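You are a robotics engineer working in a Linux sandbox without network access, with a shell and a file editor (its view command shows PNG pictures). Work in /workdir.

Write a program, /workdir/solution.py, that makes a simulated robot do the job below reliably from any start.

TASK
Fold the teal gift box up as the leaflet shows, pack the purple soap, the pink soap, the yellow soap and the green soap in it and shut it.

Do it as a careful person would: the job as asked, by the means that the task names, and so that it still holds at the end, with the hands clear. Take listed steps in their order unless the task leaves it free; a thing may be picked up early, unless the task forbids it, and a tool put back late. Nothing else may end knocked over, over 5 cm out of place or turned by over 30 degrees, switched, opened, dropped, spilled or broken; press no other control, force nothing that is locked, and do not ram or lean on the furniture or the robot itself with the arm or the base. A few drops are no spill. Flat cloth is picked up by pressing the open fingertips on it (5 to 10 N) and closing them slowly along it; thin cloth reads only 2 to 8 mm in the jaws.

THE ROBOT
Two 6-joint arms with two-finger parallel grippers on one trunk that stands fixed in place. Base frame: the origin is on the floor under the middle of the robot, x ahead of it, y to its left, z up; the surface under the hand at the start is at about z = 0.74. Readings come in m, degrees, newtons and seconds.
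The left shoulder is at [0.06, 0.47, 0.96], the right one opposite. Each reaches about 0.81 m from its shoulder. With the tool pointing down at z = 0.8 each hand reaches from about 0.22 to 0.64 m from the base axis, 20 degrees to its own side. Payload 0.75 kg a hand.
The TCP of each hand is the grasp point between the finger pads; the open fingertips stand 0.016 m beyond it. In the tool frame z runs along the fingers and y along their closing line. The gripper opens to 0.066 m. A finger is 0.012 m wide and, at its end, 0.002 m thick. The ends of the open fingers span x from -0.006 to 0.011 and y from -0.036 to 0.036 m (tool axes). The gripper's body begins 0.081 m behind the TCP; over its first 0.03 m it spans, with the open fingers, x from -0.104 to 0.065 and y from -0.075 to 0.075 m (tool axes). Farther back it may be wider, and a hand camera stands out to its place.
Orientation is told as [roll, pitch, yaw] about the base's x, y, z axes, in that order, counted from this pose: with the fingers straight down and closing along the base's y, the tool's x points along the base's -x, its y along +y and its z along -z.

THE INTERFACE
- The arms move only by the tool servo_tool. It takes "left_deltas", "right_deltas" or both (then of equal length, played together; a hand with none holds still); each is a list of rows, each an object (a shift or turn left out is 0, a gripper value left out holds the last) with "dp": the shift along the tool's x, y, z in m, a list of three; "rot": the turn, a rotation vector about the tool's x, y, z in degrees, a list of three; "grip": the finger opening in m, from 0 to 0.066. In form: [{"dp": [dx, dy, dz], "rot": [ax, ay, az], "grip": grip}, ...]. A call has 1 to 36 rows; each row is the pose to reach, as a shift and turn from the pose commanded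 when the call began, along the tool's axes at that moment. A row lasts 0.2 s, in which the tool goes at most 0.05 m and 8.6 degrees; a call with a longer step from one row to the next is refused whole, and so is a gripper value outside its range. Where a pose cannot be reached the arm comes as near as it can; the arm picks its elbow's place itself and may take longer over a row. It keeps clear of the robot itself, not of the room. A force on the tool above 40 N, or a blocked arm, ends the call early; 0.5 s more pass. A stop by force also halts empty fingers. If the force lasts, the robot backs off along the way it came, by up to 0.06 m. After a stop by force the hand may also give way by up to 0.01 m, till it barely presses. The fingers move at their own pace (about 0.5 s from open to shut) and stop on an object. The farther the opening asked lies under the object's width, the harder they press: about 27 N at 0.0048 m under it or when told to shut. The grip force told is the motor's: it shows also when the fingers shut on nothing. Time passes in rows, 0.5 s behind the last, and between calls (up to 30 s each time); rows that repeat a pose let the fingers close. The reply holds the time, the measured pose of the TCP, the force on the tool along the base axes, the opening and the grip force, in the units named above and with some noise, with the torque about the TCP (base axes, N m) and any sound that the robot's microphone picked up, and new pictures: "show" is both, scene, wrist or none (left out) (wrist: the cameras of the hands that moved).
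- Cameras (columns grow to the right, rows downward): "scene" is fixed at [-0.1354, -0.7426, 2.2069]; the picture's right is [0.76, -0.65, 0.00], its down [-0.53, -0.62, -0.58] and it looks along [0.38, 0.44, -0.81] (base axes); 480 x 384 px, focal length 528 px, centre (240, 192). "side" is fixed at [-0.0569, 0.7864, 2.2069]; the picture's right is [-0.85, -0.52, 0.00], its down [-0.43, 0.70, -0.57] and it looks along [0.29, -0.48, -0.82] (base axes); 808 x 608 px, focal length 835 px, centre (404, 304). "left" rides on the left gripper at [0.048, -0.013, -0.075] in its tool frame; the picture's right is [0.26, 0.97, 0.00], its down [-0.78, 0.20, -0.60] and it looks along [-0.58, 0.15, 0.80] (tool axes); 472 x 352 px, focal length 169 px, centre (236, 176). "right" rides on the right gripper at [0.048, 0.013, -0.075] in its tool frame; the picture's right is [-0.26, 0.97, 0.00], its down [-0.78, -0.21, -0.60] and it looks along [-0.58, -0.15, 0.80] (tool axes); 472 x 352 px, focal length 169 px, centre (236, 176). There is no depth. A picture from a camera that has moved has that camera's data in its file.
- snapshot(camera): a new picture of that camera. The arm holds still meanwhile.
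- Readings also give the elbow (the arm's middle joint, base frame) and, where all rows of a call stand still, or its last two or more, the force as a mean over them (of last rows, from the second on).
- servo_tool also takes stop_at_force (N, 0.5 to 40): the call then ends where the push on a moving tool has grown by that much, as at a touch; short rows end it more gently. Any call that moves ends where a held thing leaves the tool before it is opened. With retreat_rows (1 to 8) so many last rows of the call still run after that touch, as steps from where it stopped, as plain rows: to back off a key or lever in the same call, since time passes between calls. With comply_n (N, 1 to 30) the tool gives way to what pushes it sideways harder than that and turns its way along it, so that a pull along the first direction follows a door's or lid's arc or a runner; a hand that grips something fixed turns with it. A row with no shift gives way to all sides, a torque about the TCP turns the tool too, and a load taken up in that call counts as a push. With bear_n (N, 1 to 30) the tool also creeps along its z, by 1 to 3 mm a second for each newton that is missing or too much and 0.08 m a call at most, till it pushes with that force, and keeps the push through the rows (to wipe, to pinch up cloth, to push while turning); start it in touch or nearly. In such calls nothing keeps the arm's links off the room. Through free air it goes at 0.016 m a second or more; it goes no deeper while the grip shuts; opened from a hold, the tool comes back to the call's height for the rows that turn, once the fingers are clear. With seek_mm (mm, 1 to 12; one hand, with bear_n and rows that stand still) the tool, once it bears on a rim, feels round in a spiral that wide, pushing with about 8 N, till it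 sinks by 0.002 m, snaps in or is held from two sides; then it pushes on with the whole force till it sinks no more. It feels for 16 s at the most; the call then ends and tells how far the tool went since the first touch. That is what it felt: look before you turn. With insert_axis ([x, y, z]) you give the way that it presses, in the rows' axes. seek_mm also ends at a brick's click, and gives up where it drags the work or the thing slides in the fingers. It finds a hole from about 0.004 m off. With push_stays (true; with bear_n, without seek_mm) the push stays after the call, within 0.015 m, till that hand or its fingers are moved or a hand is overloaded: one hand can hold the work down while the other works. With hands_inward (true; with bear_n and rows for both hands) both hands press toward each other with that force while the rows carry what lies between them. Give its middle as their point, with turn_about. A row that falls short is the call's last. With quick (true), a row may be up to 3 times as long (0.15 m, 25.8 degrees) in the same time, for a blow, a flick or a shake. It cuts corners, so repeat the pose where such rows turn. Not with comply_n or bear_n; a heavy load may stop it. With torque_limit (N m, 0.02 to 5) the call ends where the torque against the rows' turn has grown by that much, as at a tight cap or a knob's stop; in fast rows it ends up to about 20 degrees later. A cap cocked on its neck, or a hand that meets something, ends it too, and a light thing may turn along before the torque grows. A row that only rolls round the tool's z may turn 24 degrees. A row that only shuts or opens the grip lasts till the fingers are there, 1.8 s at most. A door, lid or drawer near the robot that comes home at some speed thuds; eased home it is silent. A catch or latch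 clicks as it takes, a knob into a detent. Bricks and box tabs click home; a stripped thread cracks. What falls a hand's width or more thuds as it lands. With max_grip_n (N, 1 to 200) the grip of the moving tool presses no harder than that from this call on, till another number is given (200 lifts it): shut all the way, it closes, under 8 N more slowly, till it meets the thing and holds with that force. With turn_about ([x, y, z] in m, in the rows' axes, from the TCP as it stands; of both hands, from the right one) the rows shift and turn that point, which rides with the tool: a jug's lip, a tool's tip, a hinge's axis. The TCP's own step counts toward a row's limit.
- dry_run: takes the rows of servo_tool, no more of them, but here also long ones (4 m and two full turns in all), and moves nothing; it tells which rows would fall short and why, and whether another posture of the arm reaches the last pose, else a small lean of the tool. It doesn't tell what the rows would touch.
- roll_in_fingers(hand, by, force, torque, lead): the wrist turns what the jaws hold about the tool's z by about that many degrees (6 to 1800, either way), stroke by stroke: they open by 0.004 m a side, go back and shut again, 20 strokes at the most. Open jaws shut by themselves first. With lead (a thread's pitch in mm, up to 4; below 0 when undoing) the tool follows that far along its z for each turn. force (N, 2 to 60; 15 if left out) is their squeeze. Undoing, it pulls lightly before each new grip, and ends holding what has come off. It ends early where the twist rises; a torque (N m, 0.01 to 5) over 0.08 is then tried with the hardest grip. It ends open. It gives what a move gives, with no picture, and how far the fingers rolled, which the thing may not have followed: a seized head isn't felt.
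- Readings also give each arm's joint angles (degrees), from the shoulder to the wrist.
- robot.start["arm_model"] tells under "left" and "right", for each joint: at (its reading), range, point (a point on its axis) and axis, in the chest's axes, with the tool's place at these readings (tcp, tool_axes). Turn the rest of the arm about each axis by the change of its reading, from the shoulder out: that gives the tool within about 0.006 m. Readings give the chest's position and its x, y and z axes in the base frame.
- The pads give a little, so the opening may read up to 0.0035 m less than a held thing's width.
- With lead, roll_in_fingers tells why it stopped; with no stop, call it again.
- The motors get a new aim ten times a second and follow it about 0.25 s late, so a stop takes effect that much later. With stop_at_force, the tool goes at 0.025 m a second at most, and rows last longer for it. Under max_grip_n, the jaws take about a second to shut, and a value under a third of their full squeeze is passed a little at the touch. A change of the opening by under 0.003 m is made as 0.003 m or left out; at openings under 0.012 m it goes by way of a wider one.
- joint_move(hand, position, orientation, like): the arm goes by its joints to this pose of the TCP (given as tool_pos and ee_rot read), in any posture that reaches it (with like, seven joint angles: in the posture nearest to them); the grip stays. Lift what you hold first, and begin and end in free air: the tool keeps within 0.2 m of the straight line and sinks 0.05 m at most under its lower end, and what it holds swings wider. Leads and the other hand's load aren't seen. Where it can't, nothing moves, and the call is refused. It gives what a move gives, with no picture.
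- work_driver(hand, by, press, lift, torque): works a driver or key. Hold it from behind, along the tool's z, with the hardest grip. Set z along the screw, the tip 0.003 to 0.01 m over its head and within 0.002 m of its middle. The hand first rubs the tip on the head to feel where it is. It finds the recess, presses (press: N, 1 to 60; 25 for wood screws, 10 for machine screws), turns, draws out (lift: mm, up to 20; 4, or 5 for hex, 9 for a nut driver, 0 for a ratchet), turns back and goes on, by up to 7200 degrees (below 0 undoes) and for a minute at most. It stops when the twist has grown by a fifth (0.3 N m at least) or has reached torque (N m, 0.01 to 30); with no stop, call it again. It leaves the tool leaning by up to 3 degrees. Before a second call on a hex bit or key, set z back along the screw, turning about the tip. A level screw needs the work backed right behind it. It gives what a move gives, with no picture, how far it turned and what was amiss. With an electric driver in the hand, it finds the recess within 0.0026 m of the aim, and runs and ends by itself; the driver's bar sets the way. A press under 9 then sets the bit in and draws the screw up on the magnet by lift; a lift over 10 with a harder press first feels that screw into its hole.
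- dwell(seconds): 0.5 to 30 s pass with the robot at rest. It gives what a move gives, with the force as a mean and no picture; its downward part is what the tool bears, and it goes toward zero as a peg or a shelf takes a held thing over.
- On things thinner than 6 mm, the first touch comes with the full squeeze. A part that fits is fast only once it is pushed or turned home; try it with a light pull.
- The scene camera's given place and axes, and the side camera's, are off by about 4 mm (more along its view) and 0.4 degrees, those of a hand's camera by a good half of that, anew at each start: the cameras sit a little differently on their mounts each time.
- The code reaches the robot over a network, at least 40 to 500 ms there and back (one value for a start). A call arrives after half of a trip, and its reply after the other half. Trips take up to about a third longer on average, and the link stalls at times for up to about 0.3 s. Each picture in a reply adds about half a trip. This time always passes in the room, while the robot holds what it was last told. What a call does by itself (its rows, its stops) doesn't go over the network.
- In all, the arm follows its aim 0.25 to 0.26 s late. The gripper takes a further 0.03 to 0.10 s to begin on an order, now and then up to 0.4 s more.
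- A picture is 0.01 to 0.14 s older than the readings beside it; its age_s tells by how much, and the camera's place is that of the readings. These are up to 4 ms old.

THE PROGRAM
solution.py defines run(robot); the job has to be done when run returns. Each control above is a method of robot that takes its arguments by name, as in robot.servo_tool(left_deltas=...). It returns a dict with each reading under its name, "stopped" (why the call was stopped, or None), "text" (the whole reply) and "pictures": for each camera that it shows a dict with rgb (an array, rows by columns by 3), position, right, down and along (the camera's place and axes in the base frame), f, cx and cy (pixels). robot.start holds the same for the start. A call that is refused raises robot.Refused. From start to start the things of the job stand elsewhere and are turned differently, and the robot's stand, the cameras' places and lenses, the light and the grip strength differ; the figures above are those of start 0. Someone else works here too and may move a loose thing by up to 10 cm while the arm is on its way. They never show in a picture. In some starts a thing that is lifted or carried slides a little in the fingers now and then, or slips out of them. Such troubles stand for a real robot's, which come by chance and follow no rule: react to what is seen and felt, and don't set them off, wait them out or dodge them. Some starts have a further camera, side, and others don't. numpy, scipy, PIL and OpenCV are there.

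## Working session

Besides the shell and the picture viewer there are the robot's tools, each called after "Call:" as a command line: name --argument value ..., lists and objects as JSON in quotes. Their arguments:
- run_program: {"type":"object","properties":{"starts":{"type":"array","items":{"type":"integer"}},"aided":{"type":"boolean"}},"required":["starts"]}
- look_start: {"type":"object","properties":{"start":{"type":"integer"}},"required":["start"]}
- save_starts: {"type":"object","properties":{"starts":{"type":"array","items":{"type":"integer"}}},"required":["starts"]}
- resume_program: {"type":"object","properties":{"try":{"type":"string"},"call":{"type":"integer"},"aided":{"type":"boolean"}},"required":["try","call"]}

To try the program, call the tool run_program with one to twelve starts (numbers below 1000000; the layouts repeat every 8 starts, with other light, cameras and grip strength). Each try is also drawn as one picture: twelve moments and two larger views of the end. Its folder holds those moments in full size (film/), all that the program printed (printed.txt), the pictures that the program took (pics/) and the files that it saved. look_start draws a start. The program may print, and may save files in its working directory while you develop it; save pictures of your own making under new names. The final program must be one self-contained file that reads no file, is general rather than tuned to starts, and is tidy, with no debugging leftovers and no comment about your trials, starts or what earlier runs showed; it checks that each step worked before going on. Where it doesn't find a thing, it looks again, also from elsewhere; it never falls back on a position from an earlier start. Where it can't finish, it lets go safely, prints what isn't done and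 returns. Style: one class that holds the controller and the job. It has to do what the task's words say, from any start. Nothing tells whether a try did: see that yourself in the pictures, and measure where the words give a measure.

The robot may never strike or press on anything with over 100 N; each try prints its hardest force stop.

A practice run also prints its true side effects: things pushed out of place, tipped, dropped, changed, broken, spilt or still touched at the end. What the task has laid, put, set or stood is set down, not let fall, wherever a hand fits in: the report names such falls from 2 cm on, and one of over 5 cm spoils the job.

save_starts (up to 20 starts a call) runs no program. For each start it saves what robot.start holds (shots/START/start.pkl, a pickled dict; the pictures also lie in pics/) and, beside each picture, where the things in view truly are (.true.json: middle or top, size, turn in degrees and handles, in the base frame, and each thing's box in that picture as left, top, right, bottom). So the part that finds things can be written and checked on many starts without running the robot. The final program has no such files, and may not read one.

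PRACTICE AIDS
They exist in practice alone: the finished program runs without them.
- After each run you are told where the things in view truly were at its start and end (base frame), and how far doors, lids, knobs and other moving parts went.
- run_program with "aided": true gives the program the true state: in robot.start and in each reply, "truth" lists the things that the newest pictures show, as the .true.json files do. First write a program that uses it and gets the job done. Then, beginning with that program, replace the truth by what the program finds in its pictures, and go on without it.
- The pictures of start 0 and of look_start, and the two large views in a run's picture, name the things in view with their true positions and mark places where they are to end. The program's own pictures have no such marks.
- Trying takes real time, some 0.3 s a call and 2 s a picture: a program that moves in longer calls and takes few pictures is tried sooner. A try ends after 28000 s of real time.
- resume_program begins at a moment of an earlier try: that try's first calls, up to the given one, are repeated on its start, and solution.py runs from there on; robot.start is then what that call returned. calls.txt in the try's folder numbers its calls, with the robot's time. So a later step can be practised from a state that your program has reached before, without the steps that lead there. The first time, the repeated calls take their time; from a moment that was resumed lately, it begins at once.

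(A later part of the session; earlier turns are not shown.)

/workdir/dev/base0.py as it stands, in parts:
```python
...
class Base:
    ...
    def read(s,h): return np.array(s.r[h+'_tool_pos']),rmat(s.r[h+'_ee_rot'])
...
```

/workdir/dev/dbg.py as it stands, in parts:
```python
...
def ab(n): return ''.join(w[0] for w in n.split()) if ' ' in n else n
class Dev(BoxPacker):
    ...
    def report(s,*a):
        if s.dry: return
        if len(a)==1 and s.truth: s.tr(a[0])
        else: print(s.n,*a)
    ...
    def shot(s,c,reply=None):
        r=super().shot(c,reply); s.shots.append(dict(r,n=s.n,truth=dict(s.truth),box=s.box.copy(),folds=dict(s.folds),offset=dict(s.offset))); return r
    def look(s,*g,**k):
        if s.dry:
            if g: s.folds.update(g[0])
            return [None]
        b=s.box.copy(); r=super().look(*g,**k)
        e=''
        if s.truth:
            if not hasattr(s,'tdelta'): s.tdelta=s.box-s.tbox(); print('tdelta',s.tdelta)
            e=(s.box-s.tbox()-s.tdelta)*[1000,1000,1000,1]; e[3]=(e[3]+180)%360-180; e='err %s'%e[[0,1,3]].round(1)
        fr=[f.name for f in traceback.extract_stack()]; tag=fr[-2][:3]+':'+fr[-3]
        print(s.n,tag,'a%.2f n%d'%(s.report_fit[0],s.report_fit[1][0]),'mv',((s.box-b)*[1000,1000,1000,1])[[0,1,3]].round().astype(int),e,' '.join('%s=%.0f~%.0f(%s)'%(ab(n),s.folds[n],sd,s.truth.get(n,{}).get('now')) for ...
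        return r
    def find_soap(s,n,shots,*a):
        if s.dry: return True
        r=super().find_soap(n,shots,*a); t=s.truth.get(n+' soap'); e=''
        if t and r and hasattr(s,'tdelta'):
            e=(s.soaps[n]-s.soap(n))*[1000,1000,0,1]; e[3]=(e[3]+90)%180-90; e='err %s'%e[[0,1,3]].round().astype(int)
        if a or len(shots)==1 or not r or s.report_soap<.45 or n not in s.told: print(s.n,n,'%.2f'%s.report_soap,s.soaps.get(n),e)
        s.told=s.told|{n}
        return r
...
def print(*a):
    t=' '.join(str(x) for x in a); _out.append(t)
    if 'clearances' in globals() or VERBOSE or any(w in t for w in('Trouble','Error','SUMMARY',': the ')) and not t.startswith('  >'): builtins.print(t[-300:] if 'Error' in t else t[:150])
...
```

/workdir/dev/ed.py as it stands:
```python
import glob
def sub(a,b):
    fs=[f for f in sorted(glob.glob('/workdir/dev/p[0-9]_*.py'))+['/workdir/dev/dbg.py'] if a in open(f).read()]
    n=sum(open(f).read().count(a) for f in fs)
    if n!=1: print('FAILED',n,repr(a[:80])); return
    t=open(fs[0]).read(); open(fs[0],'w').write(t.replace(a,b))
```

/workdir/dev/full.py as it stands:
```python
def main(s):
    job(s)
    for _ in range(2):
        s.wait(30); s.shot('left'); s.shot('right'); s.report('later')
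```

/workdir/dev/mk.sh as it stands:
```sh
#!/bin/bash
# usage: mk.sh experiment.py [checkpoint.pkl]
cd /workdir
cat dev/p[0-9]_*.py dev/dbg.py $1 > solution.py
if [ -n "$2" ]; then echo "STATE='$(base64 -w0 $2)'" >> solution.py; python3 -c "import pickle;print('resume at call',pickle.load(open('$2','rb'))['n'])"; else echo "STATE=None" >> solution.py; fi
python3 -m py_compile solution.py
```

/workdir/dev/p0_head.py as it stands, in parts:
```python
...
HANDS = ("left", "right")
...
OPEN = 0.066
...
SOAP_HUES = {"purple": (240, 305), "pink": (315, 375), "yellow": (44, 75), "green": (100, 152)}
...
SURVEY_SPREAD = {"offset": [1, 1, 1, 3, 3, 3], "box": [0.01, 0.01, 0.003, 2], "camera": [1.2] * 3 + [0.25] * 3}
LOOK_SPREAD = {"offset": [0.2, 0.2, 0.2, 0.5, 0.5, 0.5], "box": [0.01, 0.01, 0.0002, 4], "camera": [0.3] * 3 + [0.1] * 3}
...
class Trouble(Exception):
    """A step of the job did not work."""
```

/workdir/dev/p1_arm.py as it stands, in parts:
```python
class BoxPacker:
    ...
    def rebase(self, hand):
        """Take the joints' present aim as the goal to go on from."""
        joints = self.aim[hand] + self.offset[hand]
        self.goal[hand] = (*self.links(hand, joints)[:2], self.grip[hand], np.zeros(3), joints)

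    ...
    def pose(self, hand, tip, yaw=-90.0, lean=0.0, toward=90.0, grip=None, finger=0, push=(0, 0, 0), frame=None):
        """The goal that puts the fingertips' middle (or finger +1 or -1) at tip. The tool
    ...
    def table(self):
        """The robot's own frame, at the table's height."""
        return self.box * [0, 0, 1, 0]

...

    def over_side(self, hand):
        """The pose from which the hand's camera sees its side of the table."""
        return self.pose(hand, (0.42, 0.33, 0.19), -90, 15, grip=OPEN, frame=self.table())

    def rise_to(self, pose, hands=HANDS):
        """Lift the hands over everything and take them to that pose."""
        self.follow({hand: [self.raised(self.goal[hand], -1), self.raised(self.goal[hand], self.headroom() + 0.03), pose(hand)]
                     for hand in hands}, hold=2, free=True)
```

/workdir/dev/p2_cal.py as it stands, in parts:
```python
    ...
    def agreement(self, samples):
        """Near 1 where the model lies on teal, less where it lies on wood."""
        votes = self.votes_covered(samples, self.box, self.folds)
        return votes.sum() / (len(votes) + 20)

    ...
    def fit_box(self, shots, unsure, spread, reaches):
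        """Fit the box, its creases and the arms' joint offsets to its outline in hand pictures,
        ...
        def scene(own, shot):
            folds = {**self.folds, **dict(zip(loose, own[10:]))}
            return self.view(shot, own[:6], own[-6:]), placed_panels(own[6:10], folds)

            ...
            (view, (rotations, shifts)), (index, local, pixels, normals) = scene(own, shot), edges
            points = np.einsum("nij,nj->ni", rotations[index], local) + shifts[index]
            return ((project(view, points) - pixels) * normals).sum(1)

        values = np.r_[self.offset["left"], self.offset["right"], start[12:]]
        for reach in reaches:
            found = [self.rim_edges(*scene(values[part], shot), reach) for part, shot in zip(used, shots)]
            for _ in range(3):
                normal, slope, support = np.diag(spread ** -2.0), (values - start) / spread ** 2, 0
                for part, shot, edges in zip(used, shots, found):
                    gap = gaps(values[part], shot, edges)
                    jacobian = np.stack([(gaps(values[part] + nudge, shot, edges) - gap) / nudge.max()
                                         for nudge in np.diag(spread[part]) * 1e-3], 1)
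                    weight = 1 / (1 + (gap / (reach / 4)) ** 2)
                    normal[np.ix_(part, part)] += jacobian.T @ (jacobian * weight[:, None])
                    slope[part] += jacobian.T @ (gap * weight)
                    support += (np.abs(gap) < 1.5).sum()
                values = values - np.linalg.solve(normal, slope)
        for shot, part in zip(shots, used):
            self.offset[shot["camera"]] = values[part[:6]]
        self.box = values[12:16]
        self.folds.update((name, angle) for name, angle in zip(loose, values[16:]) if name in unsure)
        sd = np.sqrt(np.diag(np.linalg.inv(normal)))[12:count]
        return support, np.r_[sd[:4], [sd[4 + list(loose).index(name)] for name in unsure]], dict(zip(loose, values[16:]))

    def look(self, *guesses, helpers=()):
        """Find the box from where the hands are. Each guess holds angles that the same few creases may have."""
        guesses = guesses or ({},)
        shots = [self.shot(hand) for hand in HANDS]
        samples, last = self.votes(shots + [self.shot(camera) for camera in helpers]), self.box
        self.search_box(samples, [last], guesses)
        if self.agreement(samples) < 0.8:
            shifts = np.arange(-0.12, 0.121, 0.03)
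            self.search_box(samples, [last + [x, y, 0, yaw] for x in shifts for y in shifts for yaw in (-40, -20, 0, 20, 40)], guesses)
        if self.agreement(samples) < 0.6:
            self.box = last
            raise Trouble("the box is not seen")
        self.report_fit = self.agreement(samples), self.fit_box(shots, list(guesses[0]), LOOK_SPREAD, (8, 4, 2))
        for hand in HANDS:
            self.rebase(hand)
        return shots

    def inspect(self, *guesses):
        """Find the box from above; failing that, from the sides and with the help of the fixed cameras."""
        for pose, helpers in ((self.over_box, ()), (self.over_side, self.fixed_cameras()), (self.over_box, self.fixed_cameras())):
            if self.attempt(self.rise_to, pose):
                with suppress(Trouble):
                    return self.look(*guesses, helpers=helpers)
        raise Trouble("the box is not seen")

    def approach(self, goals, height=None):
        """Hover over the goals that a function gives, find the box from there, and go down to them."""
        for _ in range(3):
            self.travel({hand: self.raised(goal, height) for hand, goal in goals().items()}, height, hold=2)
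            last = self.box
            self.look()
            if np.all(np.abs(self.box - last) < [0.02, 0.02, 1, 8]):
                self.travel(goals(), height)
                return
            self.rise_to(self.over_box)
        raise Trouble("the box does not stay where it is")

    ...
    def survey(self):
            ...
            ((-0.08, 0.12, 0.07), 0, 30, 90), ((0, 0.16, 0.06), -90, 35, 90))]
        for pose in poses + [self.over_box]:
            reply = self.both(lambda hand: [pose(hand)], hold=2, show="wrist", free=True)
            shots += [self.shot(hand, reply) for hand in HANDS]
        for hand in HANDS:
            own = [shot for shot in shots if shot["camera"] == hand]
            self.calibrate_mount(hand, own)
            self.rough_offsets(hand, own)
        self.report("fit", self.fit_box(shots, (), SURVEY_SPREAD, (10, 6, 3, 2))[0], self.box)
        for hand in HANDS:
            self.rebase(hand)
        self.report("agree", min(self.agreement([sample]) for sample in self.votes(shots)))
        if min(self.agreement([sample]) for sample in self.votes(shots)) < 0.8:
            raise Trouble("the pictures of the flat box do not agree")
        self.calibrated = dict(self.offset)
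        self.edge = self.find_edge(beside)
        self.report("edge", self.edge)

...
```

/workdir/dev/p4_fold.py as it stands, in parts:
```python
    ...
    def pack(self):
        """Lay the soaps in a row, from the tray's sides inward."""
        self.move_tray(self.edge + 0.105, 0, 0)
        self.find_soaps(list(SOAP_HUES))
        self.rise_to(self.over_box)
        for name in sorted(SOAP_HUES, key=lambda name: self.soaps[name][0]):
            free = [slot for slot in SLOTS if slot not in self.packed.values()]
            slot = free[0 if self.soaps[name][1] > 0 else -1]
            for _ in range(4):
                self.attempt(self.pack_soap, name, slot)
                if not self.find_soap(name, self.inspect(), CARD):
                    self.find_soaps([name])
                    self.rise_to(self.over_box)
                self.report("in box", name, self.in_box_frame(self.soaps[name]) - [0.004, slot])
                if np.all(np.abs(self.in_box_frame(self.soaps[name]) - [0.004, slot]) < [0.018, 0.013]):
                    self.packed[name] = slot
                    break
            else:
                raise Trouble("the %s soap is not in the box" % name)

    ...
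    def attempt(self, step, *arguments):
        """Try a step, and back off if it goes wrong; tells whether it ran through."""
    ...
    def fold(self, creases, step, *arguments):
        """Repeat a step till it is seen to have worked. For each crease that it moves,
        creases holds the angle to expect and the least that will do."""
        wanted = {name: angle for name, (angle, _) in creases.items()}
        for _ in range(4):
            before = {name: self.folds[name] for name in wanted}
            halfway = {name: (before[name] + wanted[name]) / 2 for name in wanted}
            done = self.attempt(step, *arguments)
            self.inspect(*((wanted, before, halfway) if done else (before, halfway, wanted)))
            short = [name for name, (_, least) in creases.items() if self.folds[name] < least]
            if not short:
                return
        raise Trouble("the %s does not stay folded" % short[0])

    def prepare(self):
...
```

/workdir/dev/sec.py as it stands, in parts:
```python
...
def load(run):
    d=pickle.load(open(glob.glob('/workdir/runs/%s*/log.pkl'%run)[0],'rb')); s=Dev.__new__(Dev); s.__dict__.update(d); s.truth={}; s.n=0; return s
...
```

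```bash
cd /workdir; python3 - <<'E'
import json,glob
for s in range(8):
    fs=sorted(glob.glob(f'shots/{s}/pics/*scene.true.json'))
    d=json.load(open(fs[0]))
    things=d if isinstance(d,list) else d.get('things',d)
    print(s,[ (t['name'][:6],[round(v,2) for v in t['centre'][:2]], t.get('yaw')) for t in things if 'soap' in t['name'] or t['name'].endswith('gift box')], [t['name'] for t in things if 'soap' not in t['name'] and 'gift' not in t['name']])
E
cat runs/080_start13/printed.txt; sed -n 80,140p dev/dbg.py
```

```text
0 [('teal g', [0.39, -0.0], -101.0), ('purple', [0.4, 0.27], -46.0), ('pink s', [0.6, 0.18], -60.0), ('yellow', [0.4, -0.28], -68.0), ('green ', [0.51, -0.23], -107.0)] []
1 [('teal g', [0.38, 0.0], -94.0), ('purple', [0.3, 0.28], -85.0), ('pink s', [0.57, 0.21], -94.0), ('yellow', [0.31, -0.22], -99.0), ('green ', [0.55, -0.21], -49.0)] []
2 [('teal g', [0.4, 0.04], -89.0), ('purple', [0.43, 0.26], -124.0), ('pink s', [0.59, 0.27], -65.0), ('yellow', [0.3, -0.19], -130.0), ('green ', [0.48, -0.22], -68.0)] []
3 [('teal g', [0.39, -0.02], -95.0), ('purple', [0.33, 0.29], -66.0), ('pink s', [0.51, 0.28], -134.0), ('yellow', [0.3, -0.25], -104.0), ('green ', [0.41, -0.24], -58.0)] []
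4 [('teal g', [0.39, 0.03], -59.0), ('purple', [0.43, 0.32], -83.0), ('pink s', [0.55, 0.32], -103.0), ('yellow', [0.51, -0.17], -112.0), ('green ', [0.6, -0.26], -54.0)] []
5 [('teal g', [0.4, 0.03], -87.0), ('purple', [0.4, 0.3], -98.0), ('pink s', [0.58, 0.27], -66.0), ('yellow', [0.31, -0.21], -73.0), ('green ', [0.59, -0.2], -85.0)] []
6 [('teal g', [0.4, 0.01], -93.0), ('purple', [0.38, 0.23], -72.0), ('pink s', [0.56, 0.28], -66.0), ('yellow', [0.47, -0.23], -88.0), ('green ', [0.62, -0.27], -95.0)] []
7 [('teal g', [0.4, -0.0], -84.0), ('purple', [0.44, 0.2], -75.0), ('pink s', [0.61, 0.29], -123.0), ('yellow', [0.38, -0.27], -95.0), ('green ', [0.56, -0.22], -65.0)] []
pack soap: the left hand holds 0.0 mm
Trouble the back does not stay folded
SUMMARY done 8 calls 568 back=52 front=89 inner=97 lbe=90 lfe=90 ls=89 lw=94 lid=50 rbe=90 rfe=90 rs=89 rw=95 top=82 tuck=54
        super().survey()
        if s.truth: s.tdelta=s.box-s.tbox(); print('tdelta',s.tdelta,'true edge',s.edge-s.tdelta[0])
    def check_grip(s,*a):
        if not s.dry: super().check_grip(*a)
    def ft(s,h):
        q=s.read_joints(h); c=s.solve_joints(h,*s.command[h],q)[0]; at,tool,P,A=s.links(h,q)
        m=np.cross(A[0],at+tool@TIP-P[0]); return (c-q)[0]*STIFFNESS[0]/np.linalg.norm(m)*np.sign(m[0])
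    def tbox(s):
        A=[[0,0,0]];B=[s.truth['teal gift box']['centre']]
        T=panel_poses({n:t['now'] for n,t in s.truth.items() if 'now' in t})
        mid={'front ear':.1327,'back ear':.1327}
        for n,t in s.truth.items():
            if n in PANELS and t['n']==s.truth['teal gift box']['n'] and n in('left side','right side','front','back'):
                A.append([*PANELS[n][1],0]);B.append(t['pivot'])
        A=np.array(A)[:,:2];B=np.array(B)[:,:2];a=A-A.mean(0);b=B-B.mean(0)
        yaw=np.degrees(np.arctan2((a[:,0]*b[:,1]-a[:,1]*b[:,0]).sum(),(a*b).sum())) if len(A)>2 else s.truth['teal gift box']['yaw']+90
        return np.r_[B.mean(0)-turn(Z,yaw)[:2,:2]@A.mean(0),.74,yaw]
    def sync(s):
        if s.dry: return
        if not hasattr(s,'tdelta'): s.tdelta=s.box-s.tbox()
        s.box=s.tbox()+s.tdelta
    def err(s,h):
        return np.round(1000*(s.true_pose(h)[0]-s.goal[h][0])).astype(int)
def job(s,first=0,last=8):
    for i,(n,f) in list(enumerate(s.stages()))[first:last+1]:
        f(); s.ck(str(i+1)); s.done=i+1
import builtins,io
_out=[]
def print(*a):
    t=' '.join(str(x) for x in a); _out.append(t)
    if 'clearances' in globals() or VERBOSE or any(w in t for w in('Trouble','Error','SUMMARY',': the ')) and not t.startswith('  >'): builtins.print(t[-300:] if 'Error' in t else t[:150])
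VERBOSE=False
def run(robot):
    if STATE:
        s=Dev.__new__(Dev); s.robot=robot
    else: s=Dev(robot)
    s.boot(STATE); s.dry='clearances' in globals()
    if s.dry: robot.s=s
    try: main(s)
    except Trouble as t: print('Trouble',t)
    except Exception: print(traceback.format_exc()[-1500:])
    if not s.dry:
        print('SUMMARY done',getattr(s,'done',0),'calls',s.n,' '.join('%s=%.0f'%(ab(n),t['now']) for n,t in sorted(s.truth.items()) if 'now' in t)); open('out.txt','w').write('\n'.join(_out)+'\n')
    if not s.dry: pickle.dump(dict(shots=s.shots,calibrated=s.calibrated,tdelta=getattr(s,'tdelta',None),log=s.log,offset=s.offset,mount=s.mount,chain=s.chain,lag_data=s.lag_data),open('log.pkl','wb'))
```

```bash
cd /workdir; grep -h "loo:\|ins:" runs/080_start*/out.txt | grep "=" | sed -E 's/.*\] //' | awk '{printf "%s | ", $0} END{print ""}' | fold -w 220 | head -40; cat dev/e24.py; cat dev/relook.py | head -40
```

```text
ls=19~1(17.3) lfe=16~4(8.0) | rs=17~1(15.9) rfe=6~10(10.5) | ls=68~6(78.9) | rs=75~4(78.6) | lfe=87~2(85.0) rbe=86~1(85.6) | lbe=85~1(85.0) rfe=85~10(85.4) | front=40~1(36.9) | front=90~1(89.3) top=116~6(92.6) inner=74~6
(86.4) ls=89~2(89.7) rs=92~2(89.7) | lw=51~2(93.5) | lw=96~2(93.5) | rw=106~2(100.6) | tuck=61~2(63.0) | back=49~0(47.3) | back=83~1(87.0) lid=93~1(93.8) tuck=97~9(85.6) | ls=16~1(16.7) lfe=8~4(5.9) | rs=19~1(17.9) rfe=6
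~10(11.3) | ls=78~4(77.7) | rs=74~4(78.8) | lfe=85~10(85.0) rbe=85~1(84.8) | lbe=85~1(84.9) rfe=85~10(84.3) | front=40~1(37.2) | front=90~1(89.3) top=105~8(93.1) inner=90~10(85.9) ls=92~2(89.7) rs=90~2(89.7) | lw=104~2(1
00.1) | rw=105~2(100.0) | tuck=58~2(62.2) | back=43~0(46.9) | back=85~1(87.2) lid=92~1(95.6) tuck=97~9(83.9) | ls=23~1(21.2) lfe=13~7(7.1) | rs=19~1(17.8) rfe=6~10(7.2) | ls=71~5(78.2) | rs=73~4(76.7) | lfe=85~10(83.8) r
be=84~1(85.5) | lbe=85~1(85.0) rfe=94~4(82.0) | front=45~0(41.4) | front=88~1(89.3) top=115~6(92.4) inner=78~6(86.6) ls=90~2(89.7) rs=92~2(89.7) | lw=99~2(96.4) | rw=104~2(100.9) | tuck=57~0(68.4) | back=43~0(46.1) | bac
k=86~1(87.0) lid=91~1(93.9) tuck=96~9(85.5) | ls=18~1(18.0) lfe=4~9(8.2) | rs=20~1(19.2) rfe=12~8(14.8) | ls=71~4(75.6) | rs=76~4(75.2) | lfe=85~10(84.6) rbe=85~1(85.3) | lbe=84~1(84.3) rfe=85~10(84.8) | front=38~1(34.9)
 | front=90~1(89.3) top=115~6(92.4) inner=76~6(86.6) ls=87~2(89.7) rs=91~2(89.7) | lw=101~2(99.2) | rw=105~2(100.8) | tuck=64~2(64.4) | back=46~0(46.5) | back=64~1(51.8) lid=33~2(48.9) tuck=67~1(53.2) | back=62~1(51.8) l
id=35~2(48.8) tuck=66~1(53.9) | back=59~1(51.8) lid=38~1(48.9) tuck=66~1(54.0) | back=56~1(51.9) lid=43~2(49.6) tuck=64~1(54.0) | ls=22~1(20.6) lfe=3~9(10.3) | rs=18~1(16.7) rfe=14~5(9.3) | ls=70~5(77.8) | rs=76~3(77.8) 
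| lfe=85~10(84.1) rbe=84~1(84.8) | lbe=85~1(85.3) rfe=85~2(84.9) | front=43~1(39.1) | front=90~1(89.3) top=115~6(92.5) inner=76~6(86.5) ls=89~2(89.7) rs=90~2(89.7) | lw=101~2(98.1) | rw=102~2(98.1) | tuck=61~2(70.0) | ba
ck=44~0(46.2) | back=84~1(87.1) lid=93~1(94.9) tuck=97~9(84.6) | ls=20~1(19.4) lfe=-2~8(8.1) | rs=20~1(19.0) rfe=12~6(12.1) | ls=72~5(79.1) | rs=77~3(77.8) | lfe=85~10(85.0) rbe=86~1(85.4) | lbe=85~1(84.0) rfe=85~10(84.8
) | front=37~1(34.4) | front=89~1(89.3) top=115~6(92.3) inner=77~6(86.7) ls=89~2(89.7) rs=94~2(89.7) | lw=104~2(102.6) | rw=102~2(96.5) | tuck=68~4(63.5) | back=44~0(47.4) | back=87~1(87.1) lid=91~1(95.0) tuck=97~9(84.4)
 | ls=2~1(0.1) lfe=1~3(0.0) | ls=24~1(24.5) lfe=3~4(1.3) | rs=17~1(17.0) rfe=12~6(11.9) | ls=75~4(79.5) | rs=55~0(77.0) | rs=83~3(77.0) | lfe=85~10(83.9) rbe=86~1(85.5) | lbe=85~1(85.1) rfe=85~10(85.2) | front=36~1(35.0)
 | front=89~1(89.3) top=114~6(92.2) inner=77~6(86.8) ls=91~2(89.7) rs=94~2(89.7) | lw=101~2(99.7) | rw=106~2(100.2) | tuck=62~9(65.1) | back=45~0(46.9) | back=90~1(87.2) lid=88~1(95.9) tuck=96~9(83.5) | ls=20~1(17.3) lfe
=6~10(9.8) | rs=18~1(16.7) rfe=-6~4(9.9) | ls=70~5(76.4) | rs=74~4(77.5) | lfe=85~10(85.0) rbe=85~1(84.7) | lbe=84~1(84.9) rfe=85~10(83.9) | front=40~1(36.0) | front=91~1(89.3) top=115~6(92.3) inner=75~6(86.7) ls=90~2(89
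.7) rs=91~2(89.7) | lw=103~2(100.4) | rw=103~2(98.8) | tuck=52~1(61.6) | back=44~0(44.1) | back=83~1(88.7) lid=93~1(95.6) tuck=97~9(83.9) | 
def main(s):
    if s.dry:
        s.box=np.array([.38,.04,.74,31]); s.edge=.246; s.folds=dict.fromkeys(PANELS,0.); s.packed={}
        s.soaps={n:np.array([*p,.74,a]) for n,p,a in(('purple',(.305,.28),5),('pink',(.61,.29),-33),('yellow',(.30,-.25),-40),('green',(.616,-.274),40))}
        s.find_soaps=lambda n:s.rise_to(s.over_side); s.in_box_frame0=s.in_box_frame
        ps=s.pack_soap
        def pk(n,slot): ps(n,slot); s.soaps[n]=s.box+[.004,slot,0,0]
        pk.__name__='pk'; s.pack_soap=pk
    job(s)
# relook.py run [lo hi]: redo the logged looks offline and print the errors
import sys,time; a=sys.argv; sys.argv=['x']; __name__='lg'; exec(open('/workdir/dev/sec.py').read())
s=load(a[1]); lo,hi=(int(a[2]),int(a[3])) if len(a)>3 else (0,9999); S=s.shots; E=[]
logs={l['n']:l for l in s.log}
for A,B in zip(S,S[1:]):
    if A['camera']=='left' and B['camera']=='right' and B['n']==A['n']+1 and lo<=B['n']<=hi and B['n']+1 in logs:
        at(s,B['n']); true=s.box.copy(); tf=dict(s.folds); nx=logs[B['n']+1]
        s.box=A['box'].copy(); s.folds=dict(A['folds']); s.offset=dict(A['offset'])
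        g={n:v for n,v in nx['folds'].items() if v!=s.folds[n]}
        q=iter((A,B)); s.shot=lambda h:next(q); s.rebase=lambda h:None
        t=time.time()
        try: BoxPacker.look(s,g)
        except Trouble as e: print(B['n'],e); continue
        def er(b): e=(b-true)*[1000,1000,1000,1]; e[3]=(e[3]+180)%360-180; return e[[0,1,3]].round(1)
        if np.abs(er(nx['box'])).max()<30: E.append([er(A['box']),er(nx['box']),er(s.box)])
        print(B['n'],'before',er(A['box']),'old',er(nx['box']),'new',er(s.box),'n',s.report_fit[1][0],'sd',(s.report_fit[1][1][[0,1,3]]*[1000,1000,1]).round(1),'%.1fs'%(time.time()-t),' '.join('%s%+.0f'%(ab(n),v-tf[n]) for n,v in s.report_fit[1][2].items() if abs(v-tf[n])>5))
print(np.sqrt((np.array(E)**2).mean(0)))
```

```bash
cd /workdir/dev; cp -r /workdir/dev /tmp/dev_backup_082; python3 - <<'E'
from ed import sub
sub('''                normal, slope, support = np.diag(spread ** -2.0), (values - start) / spread ** 2, 0
''','''                normal, slope = np.diag(spread ** -2.0), (values - start) / spread ** 2
''')
sub('''                    support += (np.abs(gap) < 1.5).sum()
''','')
sub('''        sd = np.sqrt(np.diag(np.linalg.inv(normal)))[12:count]
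        return support, np.r_[sd[:4], [sd[4 + list(loose).index(name)] for name in unsure]], dict(zip(loose, values[16:]))
''','''        self.report_sd = dict(zip(loose, np.sqrt(np.diag(np.linalg.inv(normal)))[16:]))
''')
sub('''        self.report_fit = self.agreement(samples), self.fit_box(shots, list(guesses[0]), LOOK_SPREAD, (8, 4, 2))
''','''        self.report_fit = self.agreement(samples)
        self.fit_box(shots, list(guesses[0]), LOOK_SPREAD, (8, 4, 2))
''')
sub('''        self.report("fit", self.fit_box(shots, (), SURVEY_SPREAD, (10, 6, 3, 2))[0], self.box)
''','''        self.fit_box(shots, (), SURVEY_SPREAD, (10, 6, 3, 2))
        self.report("fit", self.box)
''')
sub('''    def look(self, *guesses, helpers=()):
        """Find the box from where the hands are. Each guess holds angles that the same few creases may have."""
        guesses = guesses or ({},)
        shots = [self.shot(hand) for hand in HANDS]
''','''    def look(self, *guesses, helpers=(), earlier=()):
        """Find the box from where the hands are. Each guess holds angles that the same few creases may have."""
        guesses = guesses or ({},)
        shots = [*earlier, *(self.shot(hand) for hand in HANDS)]
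''')
sub('''    def over_side(self, hand):''','''    def over_middle(self, hand):
        """The pose from which the hand's camera looks straight down into the box."""
        return self.pose(hand, (0.38, 0.1, 0.15), 0, 0, grip=OPEN, frame=self.table())

    def over_side(self, hand):''')
sub('''        wanted = {name: angle for name, (angle, _) in creases.items()}
        for _ in range(4):
            before = {name: self.folds[name] for name in wanted}
            halfway = {name: (before[name] + wanted[name]) / 2 for name in wanted}
            done = self.attempt(step, *arguments)
            self.inspect(*((wanted, before, halfway) if done else (before, halfway, wanted)))
            short = [name for name, (_, least) in creases.items() if self.folds[name] < least]
            if not short:
                return
        raise Trouble("the %s does not stay folded" % short[0])
''','''        def short():
            return [name for name, (_, least) in creases.items() if self.folds[name] < least]
        wanted = {name: angle for name, (angle, _) in creases.items()}
        for _ in range(4):
            before = {name: self.folds[name] for name in wanted}
            halfway = {name: (before[name] + wanted[name]) / 2 for name in wanted}
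            guesses = (wanted, before, halfway) if self.attempt(step, *arguments) else (before, halfway, wanted)
            shots = self.inspect(*guesses)
            self.report_second(shots, guesses, short())
            if short():
                self.attempt(self.look_closer, shots, guesses)
            if not short():
                return
        raise Trouble("the %s does not stay folded" % short()[0])
''')
sub('''    def approach(self, goals, height=None):''','''    def look_closer(self, shots, guesses):
        """Add a view from straight above, which shows the flaps that these shots have edge-on."""
        self.rise_to(self.over_middle)
        self.look(*guesses, earlier=shots)
        self.rise_to(self.over_box)

    def approach(self, goals, height=None):''')
sub('''        for name in sorted(SOAP_HUES, key=lambda name: self.soaps[name][0]):
''','''        for name in SOAP_HUES:
''')
E
python3 - <<'E'
t=open('/workdir/dev/dbg.py').read()
t=t.replace("""'a%.2f n%d'%(s.report_fit[0],s.report_fit[1][0])""","""'a%.2f'%s.report_fit""")
t=t.replace("""'%s=%.0f~%.0f(%s)'%(ab(n),s.folds[n],sd,s.truth.get(n,{}).get('now')) for n,sd in zip(g[0] if g else (),s.report_fit[1][1][4:]))""","""'%s=%.0f~%.0f(%s)'%(ab(n),s.folds[n],s.report_sd[n],s.truth.get(n,{}).get('now')) for n in (g[0] if g else ()))""")
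t=t.replace("""    def find_soap(s,n,shots,*a):""","""    def report_second(s,shots,guesses,short):
        if short or not SECOND: return
        keep=s.box.copy(),dict(s.folds),dict(s.offset)
        s.attempt(s.look_closer,shots,guesses)
        s.box,s.folds,s.offset=keep; [s.rebase(h) for h in HANDS]
    def find_soap(s,n,shots,*a):""")
t=t.replace("VERBOSE=False","VERBOSE=False\nSECOND=True")
open('/workdir/dev/dbg.py','w').write(t)
t=open('/workdir/dev/final.py').read()
t=t.replace("t=re.sub(r'self\\.report_fit = self\\.agreement\\(samples\\), ','',t)\n","")
open('/workdir/dev/final.py','w').write(t)
E
cat final.py; ls; grep -n "def clearances" -r . | head
```

```text
# builds the final program (no reports) as /workdir/solution.py
import glob,re
t=''.join(open(f).read() for f in sorted(glob.glob('/workdir/dev/p[0-9]_*.py')))
t=t.replace('\n    def report(self, *items):\n        pass\n','')
t=re.sub(r'(?m)^ *self\.report\w*[ (].*\n','',t)
t=re.sub(r'(?m)^.*# dev\n','',t)
t+='\n\ndef run(robot):\n    BoxPacker(robot).work()\n'
open('/workdir/solution.py','w').write(t); compile(t,'solution.py','exec'); print(len(t.split('\n')),'lines', 'report' in t)
base0.py
calan.py
calfit.py
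curve.py
dbg.py
dry.py
e1.py
e10.py
e11.py
e12.py
e13.py
e13a.py
e14.py
e15.py
e16.py
e17.py
e18.py
e19.py
e2.py
e20.py
e21.py
e22.py
e23.py
e24.py
e25.py
e26.py
e3.py
e4.py
e5.py
e6.py
e7.py
e8.py
e8a.py
e9.py
ed.py
final.py
fing.py
fingba.py
forces.py
from.py
from.sh
full.py
geo.py
kin.py
lagv.py
lg.py
lidlog.py
lock1.py
lock2.py
lock3.py
mk.sh
model.py
old
old_p2_cal.txt
p0_head.py
p1_arm.py
p2_cal.py
p4_fold.py
part.py
q.py
relook.py
roll1.py
sec.py
stiff.py
stiff2.py
stiff3.py
stops.py
sv.py
topv.py
tv.py
v.py
./geo.py:20:def clearances(s,state):
./geo.py:36:def clearances(s,state,free=()):
```

```bash
cd /workdir; cat dev/dry.py | head -40; dev/mk.sh dev/e24.py runs/004_start5/ck_cal.pkl; python3 dev/dry.py 2>&1 | tail -30
```

```text
# runs solution.py against a perfect kinematic robot, with the collision model
import sys; src=open('/workdir/solution.py').read(); exec(src); exec(open('/workdir/dev/geo.py').read())
class R:
    Refused=KeyError
    dry=True; start={}; t=0
    def reply(r):
        s=r.s; d=dict(s.reading,stopped=None,text='',truth=[],pictures={c:dict(rgb=np.zeros((4,4,3)),f=1,cx=0,cy=0,position=X,right=X,down=Y,along=Z) for c in('left','right','side','scene')})
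        for h in HANDS:
            p,Rm=s.links(h,s.aim[h])[:2]; d[h+'_tool_pos']=p; d[h+'_ee_rot']=Rotation.from_matrix(Rm@DOWN.T).as_euler('xyz',degrees=True)
            d[h+'_joint angles']=np.insert(s.aim[h],2,0); d[h+'_gripper_width']=s.grip[h]
        return d
    def servo_tool(r,**k):
        for n,rows in k.items():
            if n.endswith('deltas'):
                r.t+=.2*len(rows)/sum(x.endswith('deltas') for x in k)
                P=np.array([[0,0,0]]+[w['dp'] for w in rows]); Q=Rotation.from_rotvec([[0,0,0]]+[w['rot'] for w in rows],degrees=True)
                a=np.linalg.norm(np.diff(P,axis=0),axis=1).max(); b=np.degrees((Q[:-1].inv()*Q[1:]).magnitude()).max()
                if a>.05 or b>8.6: print('  !! row too long',r.s.n+1,a,b)
        r.t+=1; return r.reply()
    def dwell(r,seconds): r.t+=seconds; return r.reply()
    def dry_run(r,**k): return dict(text='')
    def snapshot(r,camera): return r.reply()
Dev.learn_lag=lambda s,h:None
r=R(); run(r); print('dry: calls',r.s.n,'time',round(r.t))
resume at call 8
  !! call 19 travel approach {'left stand': 4}
  !! call 23 start_side attempt {'left stand': -2}
  !! call 28 rise_to attempt {'right finger/base': 9}
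  !! call 34 travel approach {'right stand': 4}
  !! call 38 start_side attempt {'right stand': -2}
  !! call 43 rise_to attempt {'left finger/base': 8}
  !! call 58 rise_to attempt {'right finger/base': 9}
  !! call 72 rise_to attempt {'left finger/base': 8}
  !! call 82 travel approach {'left stand': 7}
  !! call 95 travel approach {'right stand': 7}
  !! call 111 travel approach {'left stand': 1}
  !! call 115 hold_down raise_front {'right body/right side': 4}
  !! call 116 raise_front attempt {'left stand': -5}
  !! call 123 rise_to attempt {'right finger/base': 9}
  !! call 138 travel roll_front {'left stand': 9}
  !! call 139 roll_front lock_front {'left j6': 20}
  !! call 169 rise_to attempt {'left finger/top': 8, 'right finger/top': 9}
  !! call 179 get_under fold_flap {'right j6': 15}
  !! call 192 rise_to attempt {'right finger/lid': 9}
  !! call 201 get_under fold_flap {'left j6': 15}
  !! call 214 rise_to attempt {'left finger/lid': 10}
  !! call 236 rise_to attempt {'left finger/lid': 8}
  !! call 255 rise_to attempt {'left finger/top': 8}
  !! call 262 take_tray move_tray {'left body/left wing': 2}
  !! call 269 take_soap pack_soap {'left j6': 19}
  !! call 320 shut_lid attempt {'right body/tuck': 9}
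  !! call 321 steer shut_lid {'right body/tuck': 2}
  !! call 322 steer shut_lid {'right body/lid': 1}
  !! call 336 rise_to shut_lid {'right finger/lid': 7}
dry: calls 338 time 1097
```

```bash
cd /workdir; dev/mk.sh dev/full.py
```

```text
(no output)
```

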